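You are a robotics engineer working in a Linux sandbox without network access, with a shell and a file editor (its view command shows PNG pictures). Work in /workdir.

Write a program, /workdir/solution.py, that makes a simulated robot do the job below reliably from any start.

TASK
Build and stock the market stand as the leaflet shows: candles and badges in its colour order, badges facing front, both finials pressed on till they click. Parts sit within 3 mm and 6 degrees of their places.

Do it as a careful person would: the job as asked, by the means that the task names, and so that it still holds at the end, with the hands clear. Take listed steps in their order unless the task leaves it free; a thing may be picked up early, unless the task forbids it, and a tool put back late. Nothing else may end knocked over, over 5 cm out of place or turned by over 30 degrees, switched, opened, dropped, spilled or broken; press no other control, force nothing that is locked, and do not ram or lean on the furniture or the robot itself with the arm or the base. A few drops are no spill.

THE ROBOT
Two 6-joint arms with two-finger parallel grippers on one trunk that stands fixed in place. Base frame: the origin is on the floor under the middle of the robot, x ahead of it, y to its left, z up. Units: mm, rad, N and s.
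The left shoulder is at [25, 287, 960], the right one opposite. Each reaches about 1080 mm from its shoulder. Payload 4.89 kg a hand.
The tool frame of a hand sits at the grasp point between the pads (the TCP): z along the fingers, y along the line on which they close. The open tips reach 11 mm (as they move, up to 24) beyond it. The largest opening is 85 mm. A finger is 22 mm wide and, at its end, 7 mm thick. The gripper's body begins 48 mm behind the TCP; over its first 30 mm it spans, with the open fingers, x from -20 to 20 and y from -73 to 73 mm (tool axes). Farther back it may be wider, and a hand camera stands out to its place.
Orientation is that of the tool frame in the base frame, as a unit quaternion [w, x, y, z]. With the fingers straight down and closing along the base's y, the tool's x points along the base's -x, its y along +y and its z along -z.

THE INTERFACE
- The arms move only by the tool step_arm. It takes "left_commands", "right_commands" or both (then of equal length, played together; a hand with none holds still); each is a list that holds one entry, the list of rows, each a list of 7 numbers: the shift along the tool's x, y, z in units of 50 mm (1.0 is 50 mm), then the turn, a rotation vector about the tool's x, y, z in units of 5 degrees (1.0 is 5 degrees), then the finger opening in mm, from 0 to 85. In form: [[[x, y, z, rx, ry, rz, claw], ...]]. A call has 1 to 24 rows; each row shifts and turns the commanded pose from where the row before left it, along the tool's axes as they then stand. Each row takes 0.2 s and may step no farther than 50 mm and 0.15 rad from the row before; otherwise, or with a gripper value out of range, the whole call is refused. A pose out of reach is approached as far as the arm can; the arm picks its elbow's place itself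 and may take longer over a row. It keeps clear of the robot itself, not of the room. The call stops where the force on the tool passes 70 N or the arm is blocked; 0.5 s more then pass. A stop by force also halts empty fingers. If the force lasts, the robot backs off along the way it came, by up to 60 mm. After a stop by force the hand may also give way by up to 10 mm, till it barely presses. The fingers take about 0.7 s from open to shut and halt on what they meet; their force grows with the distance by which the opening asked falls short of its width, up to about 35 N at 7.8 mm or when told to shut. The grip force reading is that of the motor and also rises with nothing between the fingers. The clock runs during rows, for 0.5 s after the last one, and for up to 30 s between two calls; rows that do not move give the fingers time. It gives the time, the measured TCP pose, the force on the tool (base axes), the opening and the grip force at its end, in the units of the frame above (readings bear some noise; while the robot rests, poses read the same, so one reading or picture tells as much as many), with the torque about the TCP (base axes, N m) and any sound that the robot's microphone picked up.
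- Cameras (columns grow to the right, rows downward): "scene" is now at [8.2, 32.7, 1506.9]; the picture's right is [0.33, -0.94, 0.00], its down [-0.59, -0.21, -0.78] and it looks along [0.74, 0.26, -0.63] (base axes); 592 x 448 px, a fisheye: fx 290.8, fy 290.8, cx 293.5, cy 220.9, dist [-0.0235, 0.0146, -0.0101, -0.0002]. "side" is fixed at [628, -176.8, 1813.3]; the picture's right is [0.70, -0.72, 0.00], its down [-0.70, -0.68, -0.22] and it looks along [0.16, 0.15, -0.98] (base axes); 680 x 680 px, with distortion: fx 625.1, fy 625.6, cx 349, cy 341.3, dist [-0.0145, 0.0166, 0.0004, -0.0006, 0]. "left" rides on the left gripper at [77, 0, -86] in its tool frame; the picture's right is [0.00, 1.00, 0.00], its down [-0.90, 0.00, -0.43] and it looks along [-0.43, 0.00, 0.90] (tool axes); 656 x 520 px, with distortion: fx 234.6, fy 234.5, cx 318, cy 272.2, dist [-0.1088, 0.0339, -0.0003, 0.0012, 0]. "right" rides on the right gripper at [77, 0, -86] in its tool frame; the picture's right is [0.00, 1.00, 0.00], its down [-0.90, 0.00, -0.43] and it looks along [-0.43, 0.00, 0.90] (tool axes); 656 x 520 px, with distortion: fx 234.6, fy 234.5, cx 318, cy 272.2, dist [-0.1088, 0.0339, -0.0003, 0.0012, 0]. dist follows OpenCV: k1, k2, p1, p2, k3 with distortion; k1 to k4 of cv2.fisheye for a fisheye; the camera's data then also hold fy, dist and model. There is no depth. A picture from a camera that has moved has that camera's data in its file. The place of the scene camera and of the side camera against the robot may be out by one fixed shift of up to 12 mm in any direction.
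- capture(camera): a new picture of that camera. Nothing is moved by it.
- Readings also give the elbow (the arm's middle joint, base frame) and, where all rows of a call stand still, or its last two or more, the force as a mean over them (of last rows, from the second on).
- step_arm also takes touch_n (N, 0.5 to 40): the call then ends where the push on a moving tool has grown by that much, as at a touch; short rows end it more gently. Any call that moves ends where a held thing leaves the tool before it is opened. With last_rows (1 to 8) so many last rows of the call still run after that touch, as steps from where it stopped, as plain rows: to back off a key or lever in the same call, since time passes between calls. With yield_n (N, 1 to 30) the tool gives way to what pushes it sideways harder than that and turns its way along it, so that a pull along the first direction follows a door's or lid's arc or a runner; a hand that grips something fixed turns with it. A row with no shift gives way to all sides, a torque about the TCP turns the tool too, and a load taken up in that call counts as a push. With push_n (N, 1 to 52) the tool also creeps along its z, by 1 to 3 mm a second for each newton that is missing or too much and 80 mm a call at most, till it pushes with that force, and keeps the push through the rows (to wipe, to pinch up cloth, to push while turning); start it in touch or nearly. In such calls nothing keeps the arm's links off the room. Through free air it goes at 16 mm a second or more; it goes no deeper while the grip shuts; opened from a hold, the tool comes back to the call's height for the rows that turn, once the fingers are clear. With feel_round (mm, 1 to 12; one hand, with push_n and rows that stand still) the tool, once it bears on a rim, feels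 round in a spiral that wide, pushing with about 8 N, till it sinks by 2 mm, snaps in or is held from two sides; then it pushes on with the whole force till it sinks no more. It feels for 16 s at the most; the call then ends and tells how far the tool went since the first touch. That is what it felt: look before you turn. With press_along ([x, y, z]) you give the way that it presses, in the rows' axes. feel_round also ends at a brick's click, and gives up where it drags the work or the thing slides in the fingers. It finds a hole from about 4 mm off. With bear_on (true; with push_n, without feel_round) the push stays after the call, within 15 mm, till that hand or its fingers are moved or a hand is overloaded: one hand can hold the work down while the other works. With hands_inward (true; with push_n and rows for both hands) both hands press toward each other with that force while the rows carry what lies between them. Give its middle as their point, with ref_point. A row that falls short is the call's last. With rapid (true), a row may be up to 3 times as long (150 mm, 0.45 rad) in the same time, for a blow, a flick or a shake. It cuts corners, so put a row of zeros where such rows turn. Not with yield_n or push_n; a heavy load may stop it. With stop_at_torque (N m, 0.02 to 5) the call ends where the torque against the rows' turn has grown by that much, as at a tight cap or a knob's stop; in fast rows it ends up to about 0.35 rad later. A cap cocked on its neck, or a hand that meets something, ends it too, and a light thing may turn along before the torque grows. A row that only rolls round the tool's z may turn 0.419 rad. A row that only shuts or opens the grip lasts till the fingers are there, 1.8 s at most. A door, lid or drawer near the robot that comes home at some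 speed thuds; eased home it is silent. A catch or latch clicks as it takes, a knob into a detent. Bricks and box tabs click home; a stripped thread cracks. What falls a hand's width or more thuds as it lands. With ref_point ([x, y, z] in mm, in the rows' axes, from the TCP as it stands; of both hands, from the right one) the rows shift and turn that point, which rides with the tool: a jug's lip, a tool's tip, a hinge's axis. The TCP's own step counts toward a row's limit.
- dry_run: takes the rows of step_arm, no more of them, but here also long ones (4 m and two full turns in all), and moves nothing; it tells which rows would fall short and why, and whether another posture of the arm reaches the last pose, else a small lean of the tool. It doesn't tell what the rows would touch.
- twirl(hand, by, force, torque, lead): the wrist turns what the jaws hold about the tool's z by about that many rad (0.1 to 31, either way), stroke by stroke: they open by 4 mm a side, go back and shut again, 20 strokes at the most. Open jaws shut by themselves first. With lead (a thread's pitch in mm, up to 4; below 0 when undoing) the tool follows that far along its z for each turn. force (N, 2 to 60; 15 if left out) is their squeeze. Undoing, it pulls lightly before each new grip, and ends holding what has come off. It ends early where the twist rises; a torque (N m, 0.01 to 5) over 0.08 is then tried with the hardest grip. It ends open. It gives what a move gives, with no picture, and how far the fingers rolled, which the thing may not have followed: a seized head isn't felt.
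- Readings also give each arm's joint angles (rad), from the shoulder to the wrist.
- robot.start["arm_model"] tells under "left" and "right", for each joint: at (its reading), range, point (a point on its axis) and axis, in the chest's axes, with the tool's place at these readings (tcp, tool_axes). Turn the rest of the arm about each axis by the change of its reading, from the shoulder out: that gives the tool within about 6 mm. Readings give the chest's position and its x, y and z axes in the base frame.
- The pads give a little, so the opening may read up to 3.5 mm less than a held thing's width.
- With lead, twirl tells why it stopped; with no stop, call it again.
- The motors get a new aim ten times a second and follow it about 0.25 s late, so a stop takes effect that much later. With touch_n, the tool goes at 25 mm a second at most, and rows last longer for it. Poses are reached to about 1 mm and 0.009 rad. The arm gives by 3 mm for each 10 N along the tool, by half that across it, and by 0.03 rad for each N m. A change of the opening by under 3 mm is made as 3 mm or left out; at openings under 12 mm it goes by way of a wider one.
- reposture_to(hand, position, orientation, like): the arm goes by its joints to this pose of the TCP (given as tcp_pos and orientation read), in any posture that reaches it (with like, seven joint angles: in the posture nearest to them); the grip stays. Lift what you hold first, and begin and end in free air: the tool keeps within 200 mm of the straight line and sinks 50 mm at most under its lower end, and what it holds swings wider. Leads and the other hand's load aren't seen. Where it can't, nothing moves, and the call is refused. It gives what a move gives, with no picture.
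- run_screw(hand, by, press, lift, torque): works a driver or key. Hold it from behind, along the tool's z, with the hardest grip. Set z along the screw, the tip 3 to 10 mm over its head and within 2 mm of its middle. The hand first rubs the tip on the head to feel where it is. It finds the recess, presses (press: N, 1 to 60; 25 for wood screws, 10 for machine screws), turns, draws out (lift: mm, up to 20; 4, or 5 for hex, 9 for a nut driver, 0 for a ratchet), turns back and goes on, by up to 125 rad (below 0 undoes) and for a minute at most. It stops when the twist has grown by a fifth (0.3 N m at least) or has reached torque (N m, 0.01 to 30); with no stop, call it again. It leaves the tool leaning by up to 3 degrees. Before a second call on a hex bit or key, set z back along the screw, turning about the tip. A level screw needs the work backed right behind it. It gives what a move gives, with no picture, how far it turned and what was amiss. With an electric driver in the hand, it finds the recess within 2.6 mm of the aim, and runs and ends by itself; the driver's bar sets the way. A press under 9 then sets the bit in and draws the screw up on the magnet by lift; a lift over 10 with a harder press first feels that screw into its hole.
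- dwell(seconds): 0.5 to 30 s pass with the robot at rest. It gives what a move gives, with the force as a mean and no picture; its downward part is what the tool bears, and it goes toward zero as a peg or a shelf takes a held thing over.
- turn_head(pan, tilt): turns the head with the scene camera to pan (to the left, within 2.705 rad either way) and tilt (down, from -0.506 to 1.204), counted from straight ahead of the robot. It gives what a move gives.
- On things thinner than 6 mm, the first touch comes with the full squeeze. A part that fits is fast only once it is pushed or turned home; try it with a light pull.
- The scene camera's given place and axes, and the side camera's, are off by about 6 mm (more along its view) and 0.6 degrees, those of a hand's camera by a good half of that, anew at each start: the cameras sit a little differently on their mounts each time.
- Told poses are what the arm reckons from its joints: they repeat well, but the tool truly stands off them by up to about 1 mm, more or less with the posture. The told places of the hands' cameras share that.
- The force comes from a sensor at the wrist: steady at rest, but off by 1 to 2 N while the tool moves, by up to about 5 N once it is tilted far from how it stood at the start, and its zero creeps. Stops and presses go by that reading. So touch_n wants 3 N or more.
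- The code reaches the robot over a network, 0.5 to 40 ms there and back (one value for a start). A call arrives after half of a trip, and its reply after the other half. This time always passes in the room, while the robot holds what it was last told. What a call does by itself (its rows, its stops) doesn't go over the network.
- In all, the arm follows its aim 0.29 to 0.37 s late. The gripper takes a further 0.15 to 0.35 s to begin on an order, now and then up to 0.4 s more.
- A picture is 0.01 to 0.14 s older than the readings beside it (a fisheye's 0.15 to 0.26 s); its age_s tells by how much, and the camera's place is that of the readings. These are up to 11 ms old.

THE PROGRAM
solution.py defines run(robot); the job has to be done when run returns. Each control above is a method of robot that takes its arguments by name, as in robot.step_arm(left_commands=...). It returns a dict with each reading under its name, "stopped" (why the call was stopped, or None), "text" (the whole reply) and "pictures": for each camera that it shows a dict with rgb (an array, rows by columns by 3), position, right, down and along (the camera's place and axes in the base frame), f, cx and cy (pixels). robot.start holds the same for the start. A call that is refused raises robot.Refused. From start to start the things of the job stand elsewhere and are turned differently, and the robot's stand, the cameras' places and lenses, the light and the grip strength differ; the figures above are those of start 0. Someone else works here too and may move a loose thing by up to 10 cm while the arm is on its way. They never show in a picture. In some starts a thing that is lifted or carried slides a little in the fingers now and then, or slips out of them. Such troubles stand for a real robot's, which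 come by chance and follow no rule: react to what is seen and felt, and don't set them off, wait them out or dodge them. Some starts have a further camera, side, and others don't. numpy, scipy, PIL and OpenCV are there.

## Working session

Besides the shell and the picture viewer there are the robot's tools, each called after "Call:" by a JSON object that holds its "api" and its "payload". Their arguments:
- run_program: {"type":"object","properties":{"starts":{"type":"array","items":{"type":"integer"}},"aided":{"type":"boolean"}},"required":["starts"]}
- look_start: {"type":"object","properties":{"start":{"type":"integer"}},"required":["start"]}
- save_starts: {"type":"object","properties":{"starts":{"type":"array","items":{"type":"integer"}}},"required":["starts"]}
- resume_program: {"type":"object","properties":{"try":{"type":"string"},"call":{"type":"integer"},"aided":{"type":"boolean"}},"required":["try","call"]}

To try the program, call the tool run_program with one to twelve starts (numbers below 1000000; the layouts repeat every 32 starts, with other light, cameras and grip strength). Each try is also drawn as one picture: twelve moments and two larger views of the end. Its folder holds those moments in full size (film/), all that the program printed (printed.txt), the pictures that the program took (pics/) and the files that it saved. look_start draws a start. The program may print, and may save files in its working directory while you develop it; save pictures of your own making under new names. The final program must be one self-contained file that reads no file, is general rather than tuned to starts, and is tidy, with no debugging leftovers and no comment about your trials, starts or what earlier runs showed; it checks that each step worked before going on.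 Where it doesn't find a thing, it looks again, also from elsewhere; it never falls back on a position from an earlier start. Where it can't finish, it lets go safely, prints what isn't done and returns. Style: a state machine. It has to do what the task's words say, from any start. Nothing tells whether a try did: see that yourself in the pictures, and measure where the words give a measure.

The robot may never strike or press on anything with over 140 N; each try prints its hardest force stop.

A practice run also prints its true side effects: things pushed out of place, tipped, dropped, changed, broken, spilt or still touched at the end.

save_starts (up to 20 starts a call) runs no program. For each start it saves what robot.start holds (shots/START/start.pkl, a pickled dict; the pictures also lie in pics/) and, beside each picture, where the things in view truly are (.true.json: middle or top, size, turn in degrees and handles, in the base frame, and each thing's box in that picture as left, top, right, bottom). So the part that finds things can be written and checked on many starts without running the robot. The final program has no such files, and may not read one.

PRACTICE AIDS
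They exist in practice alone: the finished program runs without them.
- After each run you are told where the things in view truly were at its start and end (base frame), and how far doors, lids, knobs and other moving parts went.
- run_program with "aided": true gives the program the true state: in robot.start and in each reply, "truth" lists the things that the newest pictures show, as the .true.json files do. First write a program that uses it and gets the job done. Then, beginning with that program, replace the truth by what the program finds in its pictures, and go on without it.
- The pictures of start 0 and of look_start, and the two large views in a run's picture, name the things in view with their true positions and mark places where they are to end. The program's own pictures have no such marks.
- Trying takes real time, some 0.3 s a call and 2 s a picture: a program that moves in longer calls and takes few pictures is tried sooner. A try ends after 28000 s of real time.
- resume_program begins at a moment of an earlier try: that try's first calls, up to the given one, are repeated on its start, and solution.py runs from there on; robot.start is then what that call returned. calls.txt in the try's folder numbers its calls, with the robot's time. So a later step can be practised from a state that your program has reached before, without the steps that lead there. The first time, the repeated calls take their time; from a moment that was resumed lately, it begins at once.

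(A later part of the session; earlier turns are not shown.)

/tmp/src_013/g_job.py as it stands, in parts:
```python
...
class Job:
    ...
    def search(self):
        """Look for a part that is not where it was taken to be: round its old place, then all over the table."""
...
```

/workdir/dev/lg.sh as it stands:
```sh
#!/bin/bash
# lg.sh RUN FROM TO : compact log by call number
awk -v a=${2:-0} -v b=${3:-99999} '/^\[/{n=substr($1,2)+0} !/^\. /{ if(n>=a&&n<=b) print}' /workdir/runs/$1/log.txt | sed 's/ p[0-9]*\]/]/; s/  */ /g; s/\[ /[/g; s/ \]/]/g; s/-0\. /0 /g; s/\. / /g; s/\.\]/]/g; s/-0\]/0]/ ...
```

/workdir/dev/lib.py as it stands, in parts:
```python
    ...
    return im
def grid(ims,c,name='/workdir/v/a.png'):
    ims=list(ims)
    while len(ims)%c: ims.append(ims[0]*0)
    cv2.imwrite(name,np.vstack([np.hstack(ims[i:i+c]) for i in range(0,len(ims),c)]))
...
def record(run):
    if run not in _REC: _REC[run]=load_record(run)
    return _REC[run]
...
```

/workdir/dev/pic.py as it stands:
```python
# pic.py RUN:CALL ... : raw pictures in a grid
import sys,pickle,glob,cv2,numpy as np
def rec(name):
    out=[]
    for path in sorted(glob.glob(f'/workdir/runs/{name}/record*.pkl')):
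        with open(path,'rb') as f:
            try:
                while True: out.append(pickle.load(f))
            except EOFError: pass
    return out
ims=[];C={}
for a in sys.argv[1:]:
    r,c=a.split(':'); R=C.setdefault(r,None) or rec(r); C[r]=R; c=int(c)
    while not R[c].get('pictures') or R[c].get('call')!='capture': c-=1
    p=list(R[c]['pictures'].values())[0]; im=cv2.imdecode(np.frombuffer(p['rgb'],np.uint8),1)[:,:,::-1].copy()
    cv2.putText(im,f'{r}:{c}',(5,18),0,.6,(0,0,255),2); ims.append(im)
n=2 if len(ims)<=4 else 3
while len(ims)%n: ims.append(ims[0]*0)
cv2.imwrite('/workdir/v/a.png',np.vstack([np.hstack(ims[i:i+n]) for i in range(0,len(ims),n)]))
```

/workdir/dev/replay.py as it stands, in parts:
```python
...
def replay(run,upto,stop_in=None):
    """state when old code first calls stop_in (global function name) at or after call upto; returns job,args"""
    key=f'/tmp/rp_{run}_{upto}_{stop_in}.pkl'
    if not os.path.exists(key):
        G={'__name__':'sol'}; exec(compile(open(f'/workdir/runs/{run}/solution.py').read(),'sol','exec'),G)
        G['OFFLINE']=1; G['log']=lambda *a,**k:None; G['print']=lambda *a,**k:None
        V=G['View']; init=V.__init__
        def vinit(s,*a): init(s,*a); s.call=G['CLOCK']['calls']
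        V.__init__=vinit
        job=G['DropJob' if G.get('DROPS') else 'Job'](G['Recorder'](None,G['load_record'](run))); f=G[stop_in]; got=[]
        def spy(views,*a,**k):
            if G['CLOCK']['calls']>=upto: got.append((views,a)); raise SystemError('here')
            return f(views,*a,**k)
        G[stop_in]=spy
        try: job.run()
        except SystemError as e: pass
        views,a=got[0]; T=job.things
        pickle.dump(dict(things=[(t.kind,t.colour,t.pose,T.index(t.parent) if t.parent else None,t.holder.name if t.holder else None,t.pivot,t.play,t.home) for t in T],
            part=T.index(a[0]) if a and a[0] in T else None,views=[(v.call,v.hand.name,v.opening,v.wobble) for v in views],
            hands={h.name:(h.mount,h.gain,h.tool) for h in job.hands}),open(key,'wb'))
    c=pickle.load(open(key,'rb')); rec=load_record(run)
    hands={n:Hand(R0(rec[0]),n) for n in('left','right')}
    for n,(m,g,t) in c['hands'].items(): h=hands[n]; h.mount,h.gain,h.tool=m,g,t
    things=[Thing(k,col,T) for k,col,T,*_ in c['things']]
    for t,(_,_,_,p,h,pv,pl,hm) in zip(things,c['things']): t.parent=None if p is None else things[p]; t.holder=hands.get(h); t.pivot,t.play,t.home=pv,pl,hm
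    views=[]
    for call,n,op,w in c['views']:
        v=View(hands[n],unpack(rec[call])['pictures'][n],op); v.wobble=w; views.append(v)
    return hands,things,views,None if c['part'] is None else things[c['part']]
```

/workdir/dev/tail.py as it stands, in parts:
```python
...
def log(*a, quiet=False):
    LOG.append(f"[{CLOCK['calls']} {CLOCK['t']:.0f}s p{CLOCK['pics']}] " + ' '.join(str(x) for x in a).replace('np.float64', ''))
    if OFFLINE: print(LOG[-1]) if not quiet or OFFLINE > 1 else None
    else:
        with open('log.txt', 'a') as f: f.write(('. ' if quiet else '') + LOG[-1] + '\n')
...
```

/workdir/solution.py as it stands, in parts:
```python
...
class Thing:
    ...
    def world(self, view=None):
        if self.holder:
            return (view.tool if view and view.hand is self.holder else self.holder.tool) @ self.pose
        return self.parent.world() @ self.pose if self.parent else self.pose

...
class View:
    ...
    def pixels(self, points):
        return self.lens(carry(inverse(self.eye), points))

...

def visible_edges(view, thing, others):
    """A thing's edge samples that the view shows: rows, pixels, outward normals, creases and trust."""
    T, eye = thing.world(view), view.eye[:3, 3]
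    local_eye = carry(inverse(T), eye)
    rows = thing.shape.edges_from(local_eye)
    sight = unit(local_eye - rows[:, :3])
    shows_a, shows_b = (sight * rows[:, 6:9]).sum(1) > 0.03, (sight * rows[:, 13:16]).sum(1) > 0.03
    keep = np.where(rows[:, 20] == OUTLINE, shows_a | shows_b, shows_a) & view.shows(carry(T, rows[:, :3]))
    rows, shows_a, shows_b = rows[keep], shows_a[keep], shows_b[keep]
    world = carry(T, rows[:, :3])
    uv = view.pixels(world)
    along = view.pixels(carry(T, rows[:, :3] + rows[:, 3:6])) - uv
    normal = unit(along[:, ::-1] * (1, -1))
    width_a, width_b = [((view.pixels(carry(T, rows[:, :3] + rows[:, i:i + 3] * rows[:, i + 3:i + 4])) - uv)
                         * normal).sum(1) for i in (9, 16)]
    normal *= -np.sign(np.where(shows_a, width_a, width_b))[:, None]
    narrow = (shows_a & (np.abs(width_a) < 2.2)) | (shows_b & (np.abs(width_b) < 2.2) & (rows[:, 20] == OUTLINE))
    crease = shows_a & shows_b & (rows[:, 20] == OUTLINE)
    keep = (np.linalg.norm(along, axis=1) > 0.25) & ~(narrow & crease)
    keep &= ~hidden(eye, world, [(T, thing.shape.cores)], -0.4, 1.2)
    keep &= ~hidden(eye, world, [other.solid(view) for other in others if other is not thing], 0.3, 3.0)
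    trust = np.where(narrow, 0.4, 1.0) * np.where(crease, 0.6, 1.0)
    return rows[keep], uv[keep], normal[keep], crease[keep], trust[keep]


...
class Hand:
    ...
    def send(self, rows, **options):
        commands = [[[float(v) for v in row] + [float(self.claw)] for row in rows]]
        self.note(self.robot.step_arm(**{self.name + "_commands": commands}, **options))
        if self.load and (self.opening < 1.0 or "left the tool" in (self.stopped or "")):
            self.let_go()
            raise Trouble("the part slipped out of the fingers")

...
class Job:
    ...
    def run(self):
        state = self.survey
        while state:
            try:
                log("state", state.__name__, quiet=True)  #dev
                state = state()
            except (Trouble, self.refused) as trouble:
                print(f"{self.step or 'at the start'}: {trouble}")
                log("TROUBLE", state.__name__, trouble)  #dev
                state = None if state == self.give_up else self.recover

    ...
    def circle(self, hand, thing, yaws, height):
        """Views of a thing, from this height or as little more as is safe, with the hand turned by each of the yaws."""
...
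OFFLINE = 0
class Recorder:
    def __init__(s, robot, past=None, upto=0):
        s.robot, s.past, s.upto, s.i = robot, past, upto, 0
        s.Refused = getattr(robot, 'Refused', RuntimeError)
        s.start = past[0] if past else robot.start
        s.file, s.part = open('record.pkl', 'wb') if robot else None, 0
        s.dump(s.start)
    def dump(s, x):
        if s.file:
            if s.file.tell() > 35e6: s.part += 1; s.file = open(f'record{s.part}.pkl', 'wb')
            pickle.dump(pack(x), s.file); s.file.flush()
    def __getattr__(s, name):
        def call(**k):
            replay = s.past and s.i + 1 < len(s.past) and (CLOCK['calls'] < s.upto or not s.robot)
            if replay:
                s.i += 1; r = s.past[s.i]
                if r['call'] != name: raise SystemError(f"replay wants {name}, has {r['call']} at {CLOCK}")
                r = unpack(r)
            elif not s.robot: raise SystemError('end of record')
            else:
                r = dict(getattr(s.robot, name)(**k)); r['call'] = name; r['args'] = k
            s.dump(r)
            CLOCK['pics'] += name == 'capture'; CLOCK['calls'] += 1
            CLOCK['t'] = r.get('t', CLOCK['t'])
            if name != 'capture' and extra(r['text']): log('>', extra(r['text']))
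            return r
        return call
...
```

```bash
cd /workdir && cat dev/lib.py | head -50; cat > dev/ov.py <<'EOF'
# ov.py RUN CALL [CALL..]: replay the run with its own code; overlay of the held part (and what is near) after the captures
import sys,cv2,numpy as np
run=sys.argv[1]; calls=[int(c) for c in sys.argv[2:]]
G={'__name__':'sol'}; exec(compile(open(f'/workdir/runs/{run}/solution.py').read(),'sol','exec'),G)
G['OFFLINE']=1; G['log']=lambda *a,**k:None; G['print']=lambda *a,**k:None
V=G['View']; init=V.__init__; last=[]
def vinit(s,*a): init(s,*a); s.call=G['CLOCK']['calls']; last.append(s)
V.__init__=vinit
R=G['Recorder'](None,G['load_record'](run)); job=G['DropJob' if G.get('DROPS') else 'Job'](R)
ims=[]; H=G['Hand']; send=H.send; todo=list(calls)
def hsend(s,*a,**k):
    v=last[-1] if last else None
    if v is not None and todo and v.call>=todo[0]:
        todo.pop(0); part=job.plan.part if job.plan else job.lost or job.step.part
        c=v.pixels(G['carry'](part.world(v),part.shape.middle)); Z=4; w=75
        x0,y0=int(np.clip(c[0]-w,0,656-2*w)),int(np.clip(c[1]-w,0,520-2*w))
        im=cv2.resize(np.uint8(np.clip(v.rgb,0,255))[y0:y0+2*w,x0:x0+2*w,::-1],None,fx=Z,fy=Z,interpolation=cv2.INTER_CUBIC)
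        for t in job.things:
            for u in G['visible_edges'](v,t,job.things)[1]:
                cv2.circle(im,(int((u[0]-x0+.5)*Z),int((u[1]-y0+.5)*Z)),1,(0,255,255) if t is part else (0,0,255),-1)
        cv2.putText(im,f'{run}:{v.call}',(5,18),0,.6,(0,0,255),2); ims.append(im)
        if not todo: raise SystemError
    return send(s,*a,**k)
H.send=hsend
try: job.run()
except SystemError as e: print(e)
n=2 if len(ims)<=4 else 3
while len(ims)%n: ims.append(ims[0]*0)
cv2.imwrite('/workdir/v/a.png',np.vstack([np.hstack(ims[i:i+n]) for i in range(0,len(ims),n)]))
EOF
python dev/ov.py 013_start138 231 234 269 327
```

```text
import glob,pickle,sys,os,json,time
def source(skip=()): return ''.join(open(f).read() for f in sorted(glob.glob('/workdir/src/*.py')) if os.path.basename(f)[0] not in skip)
exec(compile(source(),'src','exec'))
np.set_printoptions(suppress=True,precision=2,linewidth=200)
class FakeRobot:
    def __init__(s,n): s.start=pickle.load(open(f'/workdir/shots/{n%32}/start.pkl','rb'))
def truth(n):
    th={}
    for f in glob.glob(f'/workdir/shots/{n%32}/pics/*.true.json'):
        for t in json.load(open(f))['things']: th[(t['name'],tuple(t['centre']))]=t
    return [th[k] for k in sorted(th)]
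def draw(v,things,k=2,allt=None):
    im=cv2.resize(np.clip(v.rgb[:,:,::-1],0,255).astype(np.uint8),None,fx=k,fy=k,interpolation=cv2.INTER_CUBIC)
    for m in matches_of([v],things,allt or things,2):
        e,w,loc=m.errors()
        for p,ee in zip(v.lens(loc),e):
            c=(0,255,0) if abs(ee)<.5 else (0,200,255) if abs(ee)<1.2 else (0,0,255)
            cv2.circle(im,tuple(np.round(((p+.5)*k-.5)*8).astype(int)),7,c,-1,cv2.LINE_AA,3)
    return im
def grid(ims,c,name='/workdir/v/a.png'):
    ims=list(ims)
    while len(ims)%c: ims.append(ims[0]*0)
    cv2.imwrite(name,np.vstack([np.hstack(ims[i:i+c]) for i in range(0,len(ims),c)]))
def P(x,y,z,yaw=0): return shift(x,y,z)@turn(EZ,yaw)
class R0:
    def __init__(s,st): s.start=st
SURV=[1,5,6,9,12,15,17,21,26,27,28,30]
def survey(n):
    st,sh=pickle.load(open(f'/workdir/runs/007_start{n}/shots.pkl','rb')); r=R0(st)
    H={k:Hand(r,k) for k in('left','right')}
    return H,[View(H[s['cam']],s,s['opening']) for s in sh]
KIND={'stall stand base':('base','wood'),'badge shelf':('badge shelf','teal'),'candle shelf':('candle shelf','pink'),'stall sign':('sign','cream')}
def true_things(n):
    out={}
    for t in truth(n):
        if t['name'] in KIND:
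            k,c=KIND[t['name']]; x,y,z=t['centre']; T=P(x,y,z-t['size'][2]/2,t['yaw'])
            if k=='base': T=T@shift(0,1,0)
            out[k]=Thing(k,c,T); out[k].tilt=t['tilt']
    c=np.array([t['centre'] for t in truth(n) if t['name']=='stall candle']); yaw=[t['yaw'] for t in truth(n) if t['name']=='stall candle'][0]
    out['tray']=Thing('tray','wood',P(*c.mean(0)[:2],740,yaw)@shift(0,55,0))
    return out

exec(open('/workdir/dev/tail.py').read()); OFFLINE=1
_REC={}
def record(run):
    if run not in _REC: _REC[run]=load_record(run)
    return _REC[run]
def cases(run):
    if not os.path.exists(f'/workdir/runs/{run}/cases.pkl'): os.system(f'python /workdir/dev/cases.py {run}')
```

View /workdir/v/a.png

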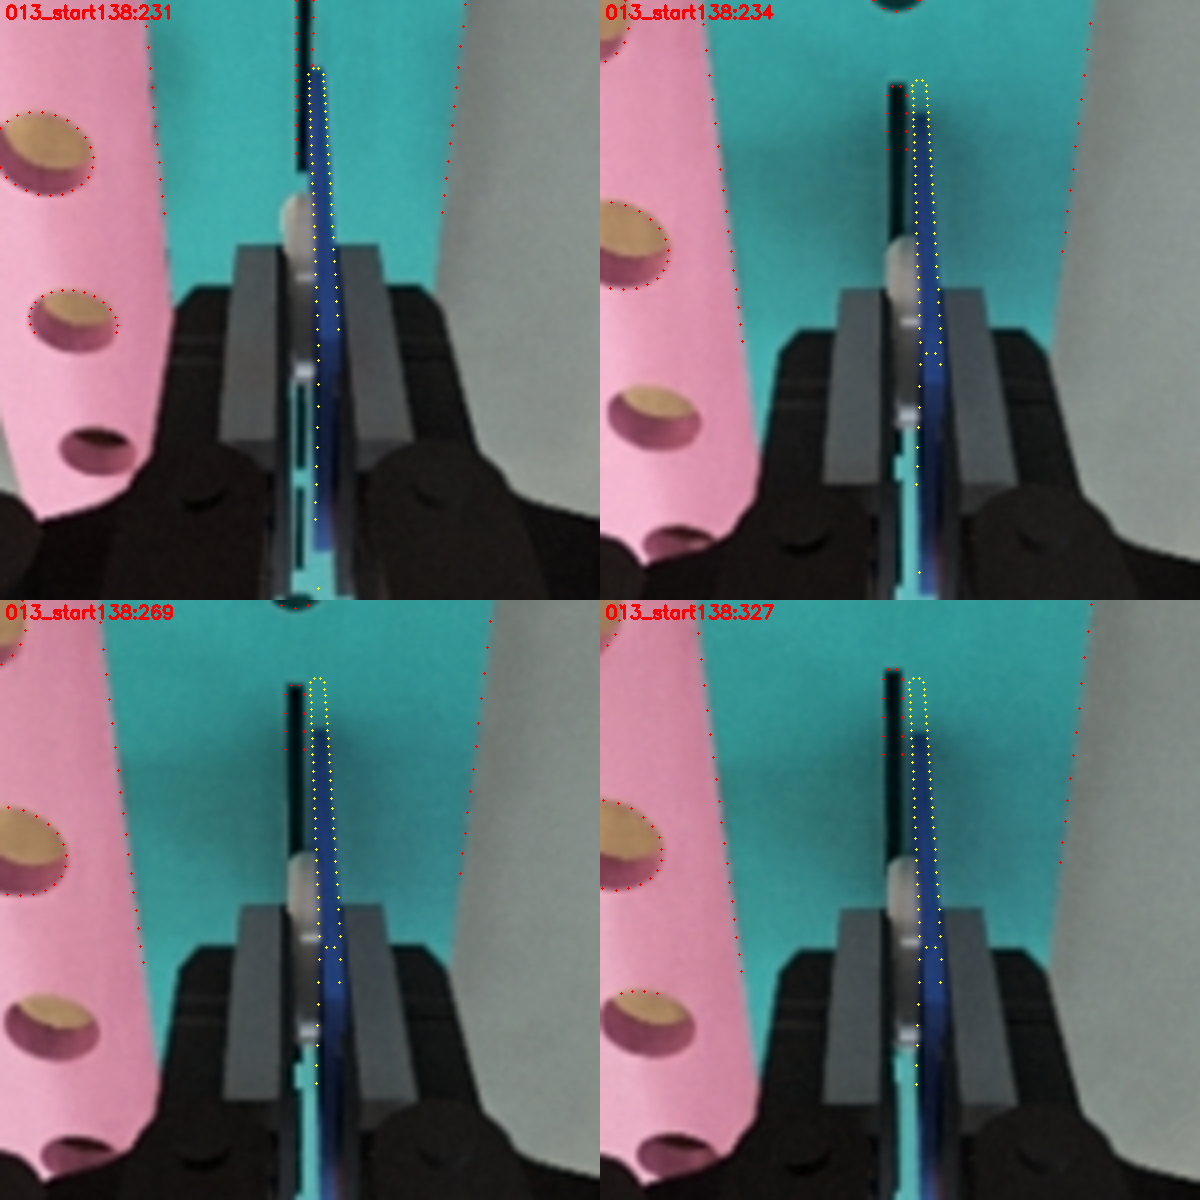

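```bash
cd /workdir && bash dev/lg.sh 013_start141 235 400 | head -60; echo; grep -n "== red finial" runs/013_start13[23]/log.txt
```

```text
[235 328s] sink 8 [-0.7 3.5 19.9] TOUCH [0.5 0.5 0.3]
[236 328s] sight part [-1.6 0.5 0.8 0.5 0.7 0.1] (58, 60) root [-0.2 0.1 0] 0.84
[236 328s] gauge [-1.5 0.6 -10.9 0.6 -0.1 0.1] off [-1.8 4.1 9 0.5 0 0.3] (58, 60)
[240 333s] sink 9 [-0.3 0.4 0] [-1.4 0.2 7.8]
[244 337s] verify [0.3 0.1 -0.5 3.4 1.3 0.5] (50, 64) 0.98
[244 337s] == green badge right [180 8 0] 0.2 base
[253 349s] grasp 5.5 [0.8 0.1 -0.7] [-0.3 0.4 0.4]
[255 352s] > stopped in row 4 (right hand): the held thing left the tool
[255 352s] TROUBLE bring the part slipped out of the fingers
[260 359s] again base [693.9 -0.2 740] -95.5 [0.1 -0.4 0 0 0 0.2] 1 0.89
[262 362s] again tray [830.7 -306.2 740] -90.1 [1.4 -0.1 0 0 0 0] 1 1.0
[273 374s] search [707.9 -334.5 912.8] 0.0 (0, 252)
[280 387s] found [655.2 -314.9 739.7] [0 1 0] [0 0 1]
[280 387s] TROUBLE choose no grip reaches both the part and its place
[284 398s] again base [693.9 -0.7 740] -95.6 [0.5 0 0 0 0 -0.1] 1 0.88
[284 398s] TROUBLE choose no grip reaches both the part and its place
[286 401s] again base [693.7 -0.5 740] -95.6 [-0.1 -0.2 0 0 0 0.1] 1 0.86
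[286 401s] TROUBLE choose no grip reaches both the part and its place
[288 403s] again base [693.9 -0.4 740] -95.6 [-0.2 0.2 0 0 0 0] 1 0.91
[288 403s] TROUBLE choose no grip reaches both the part and its place
[290 406s] again base [693.9 -0.6 740] -95.6 [0.3 0.1 0 0 0 0] 1 0.94
[290 406s] TROUBLE choose no grip reaches both the part and its place

runs/013_start132/log.txt:459:[573 776s p108] == red finial right [ 0. 16.  0.] 2.0 base
runs/013_start132/log.txt:488:[616 835s p115] == red finial right [ 0. 16.  0.] 1.5 base
runs/013_start133/log.txt:528:[640 894s p116] == red finial right [0. 8. 0.] 1.3 base
runs/013_start133/log.txt:595:[748 1013s p129] == red finial right [0. 8. 0.] 1.2 base
runs/013_start133/log.txt:631:[786 1069s p139] == red finial right [0. 8. 0.] 1.2 base
```

```bash
cd /workdir && bash dev/lg.sh 013_start132 565 660; echo; bash dev/lg.sh 013_start133 555 830
```

```text
[569 772s] sink 9 [-1.1 -0.2 0.3] [-1.4 0.3 8]
[573 776s] verify [0.7 0 -0.1 0.2 0 -0.1] (121, 128) 0.99
[573 776s] == red finial right [0 16 0] 2.0 base
[585 794s] grasp 19.9 [0 0 0.2] [0.9 0.9 -0.4]
[589 801s] sight part [-0.6 0.1 0.8 0 -1.2 0] (25, 29) root [0 -0.7 0.1] 0.9
[591 803s] sight part [0.1 0 -0.2 0 0.1 0] (26, 29) root [0.5 0 0] 0.9
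[596 810s] sink 9 [1.1 0.3 2] TOUCH [0 0.2 0.6]
[597 811s] sink 16 [0.9 0.4 1.6] [-0.1 0.4 8.9]
[601 815s] verify [-0.7 0.3 0.5 -0.3 -0.1 0] (41, 51) 1.0
[609 828s] on top left [-15 0 0] [0.8 -0.6 -0.3] [0 -0.4 0.8]
[610 829s] > heard: snap
[610 829s] press 28 [0.8 -0.1 -2] [0.7 -0.3 23.8]
[616 835s] verify [0 -0.1 -0.1 -0.1 0 0] (44, 52) 1.0
[616 835s] == red finial right [0 16 0] 1.5 base
[627 852s] grasp 19.9 [-0.1 -0.2 0.1] [0.3 0.2 0.2]
[630 857s] > heard: thud | stopped in row 5 (right hand): the held thing left the tool
[630 857s] TROUBLE bring the part slipped out of the fingers
[635 862s] again base [801.3 -4.2 740] -72.3 [0.5 -0.5 0 0 0 -0.1] 1 0.77
[647 878s] search [878.8 -170.3 999.3] 0.0 (0, 0)
[654 892s] found [775.9 -183.4 753.4] [0 0 1] [0 1 0]
[654 892s] TROUBLE choose no grip reaches both the part and its place
[657 906s] again base [801.3 -4.1 740] -72.2 [-0.2 0.1 0 0 0 0.1] 1 0.93
[657 906s] TROUBLE choose no grip reaches both the part and its place
[660 916s] again base [801.7 -4.4 740] -72.3 [0.4 0.2 0 0 0 -0.1] 1 0.83
[660 916s] TROUBLE choose no grip reaches both the part and its place

[557 784s] sink 9 [0.8 0.3 46.3] [-0.1 0.3 6.9]
[560 788s] sink 9 [-1.1 0.6 42.3] [-0.1 0.3 3.7]
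[564 793s] sink 9 [0.3 -1 33.8] [-0.1 0.7 3]
[566 795s] sink 9 [-0.2 0.3 33.6] [-0.1 0.5 2.7]
[569 799s] sink 9 [-0.5 -0.3 33.4] TOUCH [-0.3 0.5 1.7]
[572 802s] sink 9 [1.3 -0.3 34.3] [-0.4 0.1 2.3]
[575 806s] sink 9 [-0.6 -0.2 32.8] TOUCH [-0.6 0.1 1]
[579 812s] sink 9 [0.4 1.1 4.6] TOUCH [0.1 0.5 2.2]
[582 820s] sink 8 [0.3 4.1 45.7] TOUCH [-0.6 0.6 1.8]
[583 820s] sight part [0.3 0.9 -5.6 1.5 -1.4 0.6] (108, 127) root [0.4 0.1 0] 0.68
[583 820s] gauge [-0.2 0.6 0.7 0.9 0.3 0] off [-0.1 4.5 46 1.1 -0.1 -0.1] (86, 135)
[586 825s] sink 9 [-2.2 -0.4 43.9] [-0.3 1 3.7]
[589 829s] sink 9 [-1.6 -0.4 42.7] [-0.6 0.5 3.7]
[592 832s] sink 9 [1.1 0.7 42.5] [-0.2 1 3.2]
[595 835s] sink 9 [-0.8 -0.9 42.7] [-0.5 0.3 2.7]
[597 838s] sink 9 [0.3 -0.1 42.8] [-0.9 0.6 2.4]
[599 840s] sink 9 [-0.2 1 42.5] [-0.7 0.8 2.7]
[602 843s] sink 9 [0.9 -0.4 42.7] [-0.3 0.6 3.7]
[604 845s] sink 9 [2.1 0.1 42.6] [-0.8 0.8 2.7]
[604 845s] TROUBLE insert the part does not go in
[609 851s] again base [758.8 -122.7 740] -157.7 [-0.3 -0.5 0 0 0 0] 1 0.99
[613 855s] sight part [0 -0.9 -3.7 -0.9 -0.7 0.3] (128, 141) root [-0.1 0.4 0.2] 0.81
[615 860s] sink 8 [-0.6 4.5 46.4] TOUCH [-0.1 0.4 1.3]
[616 860s] sight part [-0.1 -0.2 0.2 -0.2 0.1 0] (126, 141) root [0.2 0 -0.2] 0.66
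[616 860s] gauge [0.1 -0.2 -0.3 -0.3 -0.1 0] off [-0.1 4.1 46 -0.5 0.1 0.2] (126, 141)
[622 868s] sink 9 [1.2 -0.4 37.5] TOUCH [-0.3 0.4 1.1]
[625 872s] sink 9 [0.4 -0.4 37.5] TOUCH [-0.4 0.9 1]
[627 875s] sink 9 [0.1 0 37.6] TOUCH [-0.4 0.5 1]
[630 879s] sink 9 [-0.7 0.6 37.5] TOUCH [-0.2 0.5 1.2]
[632 882s] sink 9 [-1 0.1 37.5] TOUCH [-0.2 1.1 1.3]
[636 889s] sink 9 [1.6 0.5 1.1] TOUCH [-0.5 0.6 1.6]
[640 894s] verify [-0.2 0.3 -0.2 0 0.4 -0.1] (128, 135) 0.98
[640 894s] == red finial right [0 8 0] 1.3 base
[649 904s] grasp 20.0 [0.1 0.1 0.1] [-0.2 0.1 -0.1]
[653 910s] sight part [0.5 -1.4 0.2 -0.1 -0.4 0] (28, 33) root [0 0 0] 0.88
[655 912s] sight part [0 0.1 0 0 0.3 0] (29, 33) root [-0.1 0.1 0] 0.9
[659 917s] sink 9 [0.4 0 9.1] [0.1 -0.2 6.4]
[662 920s] sink 9 [-0.4 0.6 9] [0.3 0.2 6.4]
[665 923s] sink 9 [-0.6 -0.5 9.2] [0.7 0.4 6.7]
[668 926s] sink 9 [1.4 -0.2 9] [-0.1 0 6.3]
[672 930s] sight part [0.1 0.1 -0.2 0 0 0] (29, 33) root [-0.1 0 0] 0.89
[675 934s] sink 9 [-1.1 0.1 9.1] [-0.1 0.2 8.6]
[678 937s] sink 9 [1.2 0.8 9.1] [-0.2 -0.2 8.4]
[681 940s] sink 9 [0.2 -0.7 8.8] [-0.6 -0.1 8.3]
[684 943s] sink 9 [0.2 1.3 9] [-0.3 -0.4 6.7]
[688 946s] sight part [0.1 0 0.2 0 -0.6 0] (31, 33) root [-0.2 -0.1 0] 0.9
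[691 950s] sink 9 [-1.3 0.1 9.3] TOUCH [0.1 0.2 2]
[693 953s] sink 9 [-1.2 -0.3 9.3] [-0.5 0.3 8.7]
[696 956s] sink 9 [1.7 -1.3 9.3] [-0.6 -0.3 9.5]
[699 959s] sink 9 [-0.6 -0.9 9.1] [-0.1 0.2 9]
[703 962s] sight part [-0.1 -0.1 0 0 0.3 0] (30, 33) root [-0.2 0.1 0] 0.9
[707 967s] sink 9 [-0.5 1.7 9.2] [-0.2 -0.5 6.8]
[710 970s] sink 9 [1.3 -2 9.2] [-0.4 -0.2 9]
[713 973s] sink 9 [2.6 0.7 9.2] [-0.4 -0.8 8.7]
[716 976s] sink 9 [-1.8 1.2 9.2] [0.3 0 9.2]
[716 976s] TROUBLE insert the part does not go in
[722 982s] again base [759.3 -122.7 740] -157.6 [0.6 -0.7 0 0 0 0.1] 1 0.98
[725 986s] sight part [0 0 0 0 0.1 0] (30, 33) root [-0.5 0.9 -0.1] 0.88
[727 988s] sight part [0.2 0.1 -0.2 0 -0.4 0] (31, 33) root [0.2 -0.2 0] 0.87
[733 996s] sink 9 [0.5 0.9 1.2] TOUCH [-0.2 0.6 1.4]
[734 997s] sink 16 [0.4 0.7 0.8] [0.1 0.7 10.1]
[738 1002s] verify [-0.6 -0.8 0.4 0 0 0] (49, 52) 1.0
[743 1008s] on top right [15 5 0] [-0.2 1.4 1.5] [0 0.7 1.1]
[744 1009s] > heard: snap
[744 1009s] press 28 [0.1 0.8 -0.6] [-0.4 0.7 22]
[748 1013s] verify [-0.5 -0.6 0.1 0 -0.2 0] (49, 51) 1.0
[748 1013s] == red finial right [0 8 0] 1.2 base
[757 1026s] grasp 20.0 [-0.1 0.1 0] [0.2 -0.4 -0.1]
[759 1030s] > heard: thud | stopped in row 7 (right hand): the held thing left the tool
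[759 1030s] TROUBLE bring the part slipped out of the fingers
[764 1036s] again base [759 -122.8 740] -157.6 [0.4 -1.4 0 0 0 0] 1 0.98
[767 1039s] again tray [837.4 -368.1 740] -93.9 [-0.3 -1.2 0 0 0 0] 1 0.98
[779 1055s] search [870.9 -341.7 1000.1] 0.0 (0, 0)
[786 1069s] found [873.9 -461.6 765.4] [0 0 1] [0 1 0]
[786 1069s] == red finial right [0 8 0] 1.2 base
[795 1085s] grasp 19.2 [-0.1 -0.5 1] [0.6 0.1 0.9]
[799 1092s] sight part [0.4 -1.1 1.1 0 0.3 0] (27, 28) root [-0.1 0.1 -0.1] 0.87
[801 1094s] sight part [-0.2 0.2 0 0 0 0] (22, 26) root [-0.3 0.3 0] 0.89
[804 1098s] sink 9 [0 -0.1 9] TOUCH [0.2 0.3 0.9]
[807 1103s] sink 9 [-0.3 0.5 1.4] TOUCH [0 0.2 1.5]
[808 1104s] sink 16 [-0.1 0.2 1] [-0.2 0.1 11.7]
[812 1108s] verify [0.2 -0.7 0.9 0.2 -0.4 0] (49, 52) 1.0
[816 1114s] on top right [15 0 0] [-0.2 -0.3 0.9] [0 0.4 1]
[817 1115s] > heard: snap
[817 1115s] press 28 [1.1 0.3 -1] [-0.6 0 23.4]
[821 1119s] verify [0.1 -0.6 -0.2 0.1 0.1 0] (45, 52) 1.0
[828 1129s] inspect [(0.5, 0.7), (0.7, 0.7), (1.0, 0.9), (0.9, 0.9), (0.8, 0.8), (0.9, 0.9), (0.8, 0.8), (0.9, 0.9), (0.6, 0.5), (1.0, 0.8), (0.9, 0.7), (1.0, 1.0), (0.9, 0.9), (1.0, 1.0), (
```

```bash
cd /workdir && python dev/pic.py 013_start132:648 013_start132:651 013_start132:654 013_start133:786 013_start141:277 013_start141:280
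```

```text
(no output)
```

View /workdir/v/a.png

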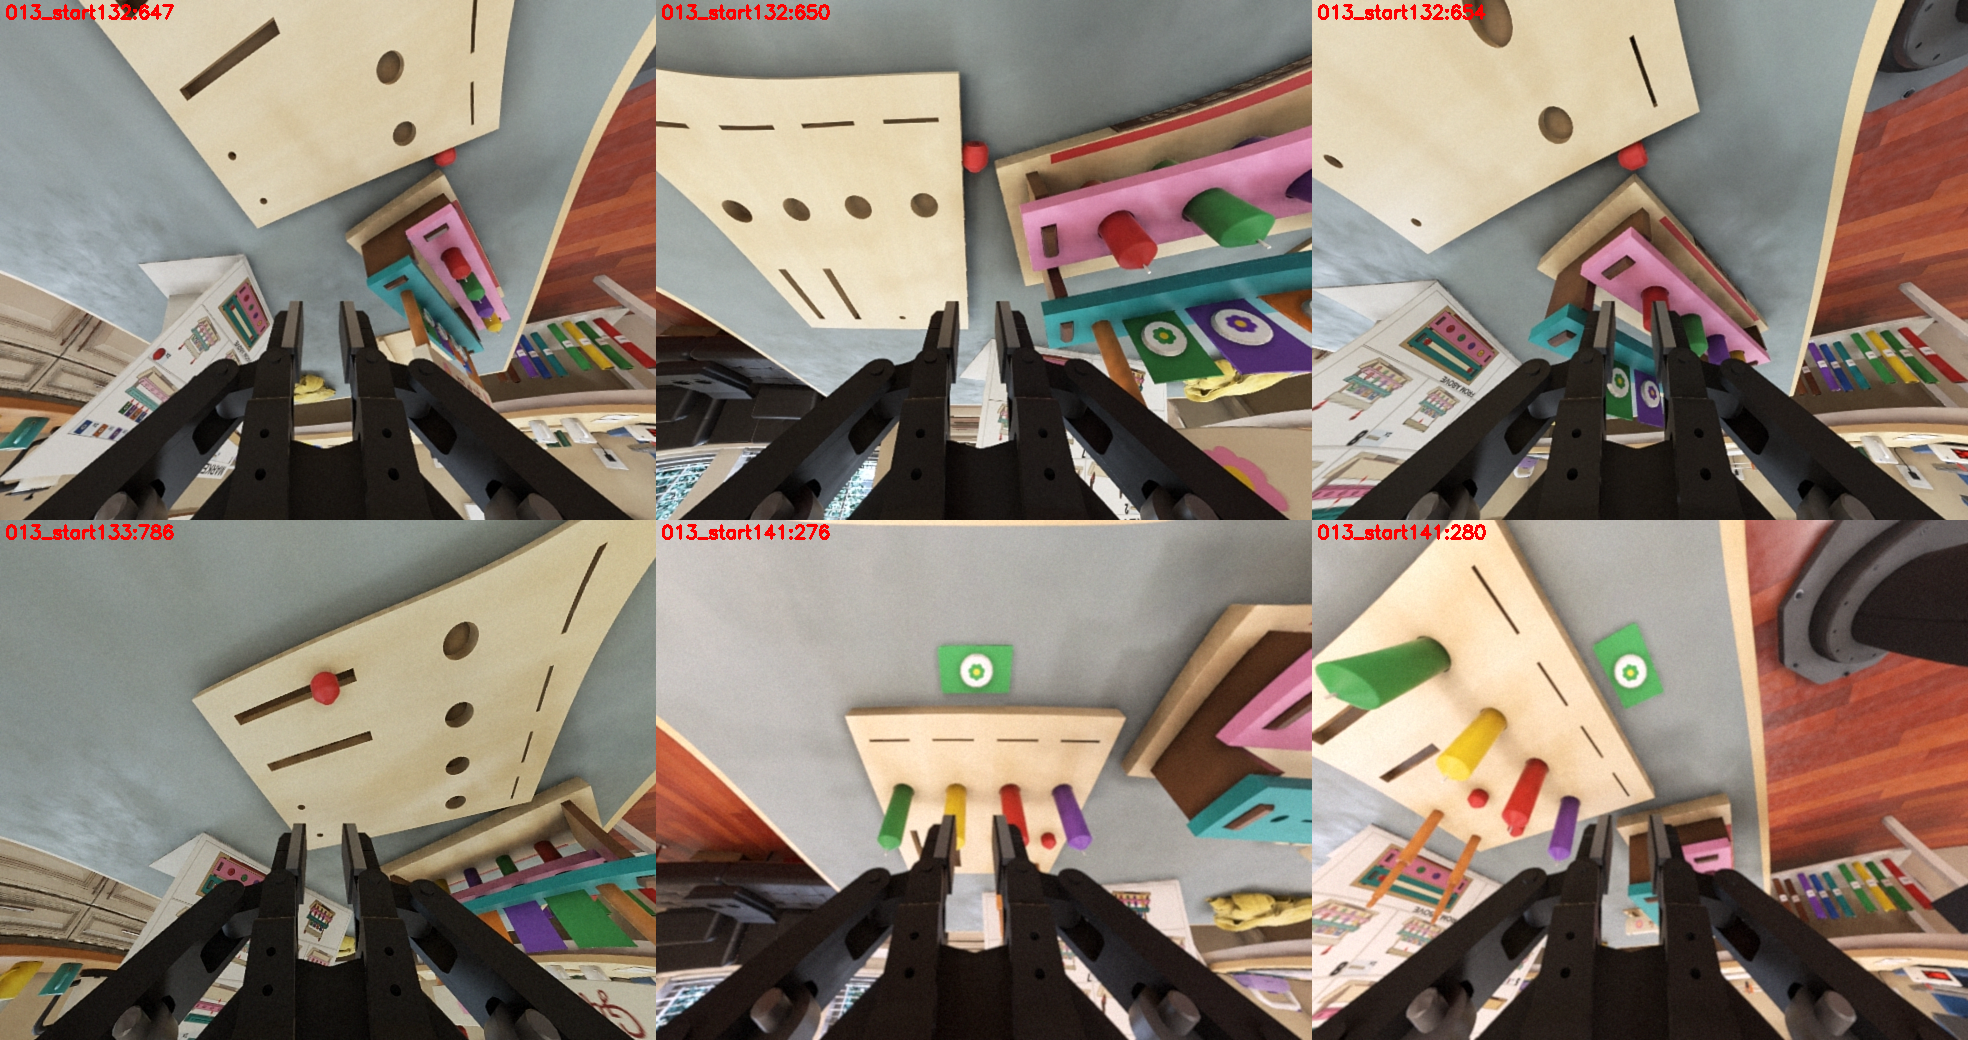

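```bash
cd /workdir && cat dev/stat.py; python dev/stat.py '013*' | cut -c1-220 | tail -30; grep -h "gauge" runs/01[13]_*/log.txt | grep -v state | awk '{gsub(/[\[\]]/," "); if ($7>3.0 || $7<-3.0) print}' | wc -l
```

```text
import re,sys,glob,numpy as np
for run in sys.argv[1:]:
  for f in sorted(glob.glob(f'/workdir/runs/{run}/log.txt')):
    print('##',f.split('/')[-2]); line='';n=0
    for l in open(f):
        l=re.sub(r'^(\. )?\[(\d+) \S+ \S+\] ',r'\2 ',l.strip()); c,_,l=l.partition(' ')
        num=lambda s:[float(x) for x in re.findall(r'-?\d+\.?\d*',s)]
        if l.startswith('=='):
            if line and flag: print(line[:260])
            line=c+' '+' '.join(l.split()[1:4])[:20]+':';n=0;flag=False
        elif l.startswith('sight part') and line:
            v=num(l); 
            if np.abs(v[:3]).max()>1.9 or np.abs(v[3:6]).max()>2.4: line+=f" S[{v[0]:.0f} {v[1]:.0f} {v[2]:.0f} r{v[3]:.0f} {v[4]:.0f} {v[5]:.0f}]{v[6]:.0f}/{v[7]:.0f}";flag=True
            else: line+=' s'
        elif l.startswith('sink') and line: v=num(l); line+=f" {v[3]:.0f}"; n+=1; flag|=n>2
        elif l.startswith('TROUBLE') and line: line+=' T!';flag=True
    if line and flag: print(line[:260])
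249 green badge right: s s 10 s 4 -0
276 yellow candle right: s s 50 s 44 0
315 purple candle right: s s 49 s 44 0
348 green candle right: s S[2 -0 -1 r0 -1 -0]48/50 48 s 44 -0
377 red candle right: s s 48 s 44 0
404 amber post right: s s 12 s 6 -0
435 amber post right: s s 11 s 7 -1
464 cream sign left: s 46 s 41 32 0
493 red finial right: s s 4 1 -0
524 red finial right: s s 5 2 1
## 013_start143
68 brown side right: S[1 -0 -2 r0 0 0]71/72 10 s 7 0
97 brown side right: S[1 -0 -2 r0 -0 0]68/72 s 10 s 7 0
127 pink candle shelf: s s 17 s 12 0
158 teal badge shelf: s 18 s 12 0
185 blue badge right: s 10 s 4 0
213 orange badge right: s s 10 s 4 -0
243 purple badge right: s s 10 s 4 -0
271 green badge right: s s 11 s 9 9 5 -0
303 yellow candle right: s s 50 s 43 0
343 purple candle right: s S[2 -0 -1 r-0 -1 -0]49/51 48 s 43 0
373 green candle right: s S[3 -0 -1 r0 -2 -0]50/51 49 s 44 0
402 red candle right: s S[2 -0 -2 r-0 -0 -0]47/52 47 s 43 0
430 amber post right: s s 11 s 6 -0
459 amber post right: s s 11 s 6 -0
489 cream sign right: T!
542 cream sign left: s 46 s 42 32 1
567 red finial right: s s 4 1 -1
598 red finial right: T!
625 red finial right: s s 5 0 -1
22
```

```bash
cd /workdir && python - <<'EOF'
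import glob,re,numpy as np
for f in sorted(glob.glob('runs/01[13]_*/log.txt')):
    cur=None; out=[]
    for l in open(f):
        if '==' in l: cur=' '.join(l.split('==')[1].split()[:2])
        m=re.search(r'\] (gauge|sight part) \[([^\]]*)\]',l)
        if m:
            v=np.array(m.group(2).split(),float)
            if abs(v[:3]).max()>3 or abs(v[3:]).max()>3: out.append(f"{cur}@{l.split()[0][1:]}:{m.group(1)[0]}{v[[0,2,4]].round().astype(int)}")
        if 'slipped' in l: out.append('SLIP '+cur)
    print(f.split('/')[1], '; '.join(out)[:260])
EOF
```

```text
011_start112 purple badge@268:s[ 3 -1 -1]
011_start113 
011_start114 pink candle@129:s[ 0 -7  0]
011_start115 
011_start116 
011_start117 SLIP pink candle
011_start118 cream sign@486:g[0 4 1]; cream sign@495:s[ 2  2 -6]; cream sign@502:s[ 1 -3 -3]; cream sign@512:g[ 0 -4  0]; cream sign@523:s[-1 -4  4]; cream sign@523:g[0 4 1]; cream sign@549:g[ 0 -4  0]; cream sign@564:g[0 5 1]
011_start119 cream sign@457:g[0 4 0]; cream sign@465:g[ 0 -4  0]; cream sign@475:s[ 0 -3 -1]; cream sign@475:g[ 0  4 -1]; cream sign@484:s[-1 -4  2]; cream sign@492:g[ 0 -4  0]
011_start120 brown side@69:s[ -1 -23   4]
011_start121 cream sign@479:s[ 1 -3 -4]; cream sign@479:g[ 0  4 -1]; cream sign@486:s[ 1 -3 -3]; cream sign@495:s[ 1 -4 -3]; cream sign@505:s[ 1 -3 -3]; cream sign@512:s[ 0 -4 -1]; cream sign@520:s[ 1 -3 -4]; cream sign@520:g[ 0  4 -1]; cream sign@528:s[ 2 -3 -3]; cream si
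011_start122 
011_start123 
013_start132 brown side@98:s[  1 -21   0]; orange badge@215:g[ 1 -6  0]; SLIP red finial
013_start133 SLIP pink candle; teal badge@183:s[ 0 -5  0]; blue badge@213:g[  0 -12   0]; green candle@435:s[ 4 -1 -1]; green candle@435:g[ 4 -6  0]; cream sign@551:s[ 0 -5  0]; cream sign@554:s[ 1 -4 -2]; cream sign@554:g[0 5 1]; cream sign@583:s[ 0 -6 -1]; cream sign@613
013_start134 cream sign@498:s[ 4 -5  3]; cream sign@501:s[ 2 -3  4]; cream sign@501:g[ 4  5 -1]
013_start135 
013_start136 green candle@359:s[ 3 -1 -1]
013_start137 
013_start138 blue badge@234:g[-2 -7  0]
013_start139 blue badge@185:g[ 4 -5  0]
013_start140 teal badge@153:s[ 0 -5 -4]; blue badge@182:g[  1 -13   0]; orange badge@215:g[-2 -4  0]
013_start141 brown side@95:s[ 2 -4 -2]; purple badge@236:g[ -2 -11   0]; SLIP green badge
013_start142 
013_start143 green candle@390:s[ 3 -1 -2]
```

```bash
cd /workdir && cat > /tmp/crop.py <<'EOF'
import sys,pickle,glob,cv2,numpy as np
exec(open('/workdir/dev/pic.py').read().split('ims=[]')[0])
ims=[];C={}
for a in sys.argv[1:]:
    r,c,x,y,w=a.split(':'); R=C.setdefault(r,None) or rec(r); C[r]=R; c=int(c);x=int(x);y=int(y);w=int(w)
    while not R[c].get('pictures') or R[c].get('call')!='capture': c-=1
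    p=list(R[c]['pictures'].values())[0]; im=cv2.imdecode(np.frombuffer(p['rgb'],np.uint8),1)[:,:,::-1]
    im=cv2.resize(im[y-w:y+w,x-w:x+w].copy(),(400,400),interpolation=cv2.INTER_CUBIC)
    cv2.putText(im,f'{r}:{c}',(5,18),0,.6,(255,0,0),2); ims.append(im)
n=4
while len(ims)%n: ims.append(ims[0]*0)
cv2.imwrite('/workdir/v/a.png',np.vstack([np.hstack(ims[i:i+n]) for i in range(0,len(ims),n)]))
EOF
python /tmp/crop.py 013_start132:647:445:157:25 013_start132:650:319:157:25 013_start132:654:320:157:25 013_start133:786:325:168:25 013_start132:589:318:300:50 013_start132:601:318:260:110 013_start132:624:318:290:50 013_start141:276:320:150:50
```

```text
(no output)
```

View /workdir/v/a.png

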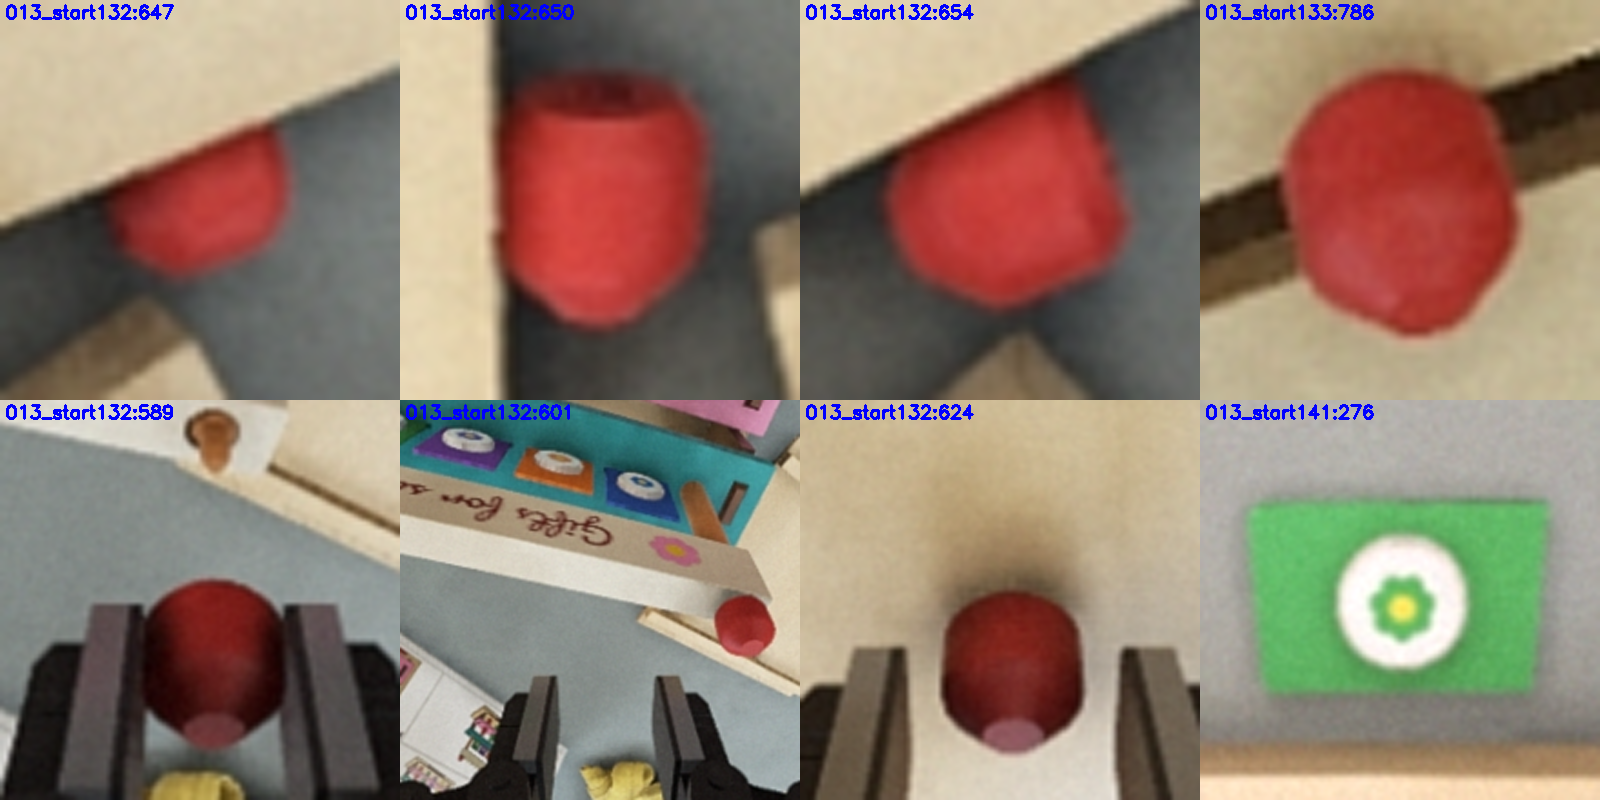

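```bash
cd /workdir && python - <<'EOF'
import pickle,numpy as np
np.set_printoptions(suppress=True,precision=2)
s=pickle.load(open('shots/0/start.pkl','rb'))
for k in('left','right'):
    m=s['arm_model'][k]; print(np.array(m['range']).tolist(), m['at'])
EOF
grep -h "joints allow" runs/013_start132/calls.txt | head -2; python - <<'EOF'
import pickle
f=open('/workdir/runs/013_start141/record.pkl','rb')
for i in range(3): r=pickle.load(f)
print(r['text'])
EOF
cat /tmp/fake.py; cat /tmp/t5.py; cat drop.sh; nproc
```

```text
[[-2.96706, 2.96706], [-1.65806, 1.95477], [0.0, 0.0], [0.03491, 2.86234], [-1.15192, 4.76475], [-2.96706, 2.96706], [-3.05433, 3.05433]] [0.25831, 0.13038, 0.0, 1.73224, 1.86157, 1.57167, 0.25936]
[[-2.96706, 2.96706], [-1.65806, 1.95477], [0.0, 0.0], [0.03491, 2.86234], [-1.15192, 4.76475], [-2.96706, 2.96706], [-3.05433, 3.05433]] [-0.12706, -0.00925, 0.0, 1.91166, 1.90171, 1.57097, -0.12776]
t: 3.0
left_tcp_pos: [470.2, 460.3, 1049.9]
left_orientation: [-0.001, 0.0, 1.0, 0.0]
left_force: [-0.1, 0.0, 0.5]
left_torque: [0.0, 0.0, -0.03]
left_opening: 20.0
left_grip_force: 0.1
left_joint angles: [-0.428, -0.22, 0.0, 2.004, 1.782, 1.571, -0.429]
left_elbow: [-22.1, 374.9, 1374.9]
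right_tcp_pos: [548.1, -269.8, 1023.3]
right_orientation: [0.001, -0.001, 1.0, 0.0]
right_force: [-0.2, 0.1, -0.1]
right_torque: [-0.02, -0.02, 0.01]
right_opening: 85.1
right_grip_force: 0.0
right_joint angles: [0.033, 0.045, 0.0, 1.834, 1.881, 1.571, 0.031]
right_elbow: [79.0, -412.0, 1384.9]
left joints allow a turn about the tool's z of: [2.618, -3.491]
chest position: [-0.1, 0.1, 960.1]
chest axes: [[1.0, 0.0, 0.0], [0.0, 1.0, 0.0], [0.0, 0.0, 1.0]]
head pan, tilt: [-0.096, 0.901]
# dry check with survey pictures: nearest recorded picture per capture
exec(open('/workdir/dev/lib.py').read()); exec(open('/workdir/dev/tail.py').read()); OFFLINE=1
st,sh=pickle.load(open('/workdir/runs/007_start5/shots.pkl','rb'))
class Fake:
    start=st; Refused=KeyError
    def __init__(s):
        s.r=dict(st); s.T={}
        for n in('left','right'): s.T[n]=Hand(s,n).tool
    def step_arm(s,**k):
        for n in s.T:
            if n+'_commands' in k:
                rows=k[n+'_commands'][0]; assert len(rows)<=24
                for r in rows:
                    assert np.linalg.norm(r[:3])<=1 and np.linalg.norm(r[3:6])*np.radians(5)<=.15
                    s.T[n]=s.T[n]@pose(np.array(r[:3])*50,spin(np.radians(np.array(r[3:6])*5)))
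                x,y,z,w=Rotation.from_matrix(s.T[n][:3,:3]).as_quat(); s.r[n+'_tcp_pos']=s.T[n][:3,3]; s.r[n+'_orientation']=[w,x,y,z]; s.r[n+'_opening']=r[6] or J.plan.grip.width
        s.r['heard']='snap'; return s.r
    def capture(s,camera):
        p=min([x for x in sh if x['cam']==camera],key=lambda x:distance(x['tool'],s.T[camera])+3*angle(x['tool'],s.T[camera]))
        return {'pictures':{camera:p}}
Hand.trust=lambda s,v:None
_t=track
track=lambda *a:(_t(*a) and 0) or 1
presence_=presence
J=Job(Fake())
rl=J.read_leaflet
def rl2():
    global presence,track,track_load,refit,fit,agreement
    agreement=presence=lambda *a,**k:1; track=lambda *a:1; track_load=refit=fit=lambda *a:None
    return rl()
J.read_leaflet=rl2; J.run()
exec(open('/workdir/dev/replay.py').read()); OFFLINE=int(sys.argv[1])
for a in sys.argv[2:]:
    run,c=a.split(':'); hands,things,views,part=replay(run,int(c),'seek_part'); t=time.time()
    area=ColourMap(views,things).table_area()
    P0=poses_by_colour(views,part,things,area)[0]
    print(run,part,np.array(area).ravel().round(),'colour',carry(P0,part.shape.middle),P0[:3,2],seek_part(views,part,things,area),part.middle(),round(lean_of(part.world())),edge_count(views,[part],things),round(time.time()-t,1))
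#!/bin/bash
# drop.sh 'DROPS' : practice build that opens the fingers on chosen parts
cd /workdir; ./build.sh; sed -i "s/^DROPS = None/DROPS = $1/" solution.py; grep -n "^DROPS" solution.py
2
```

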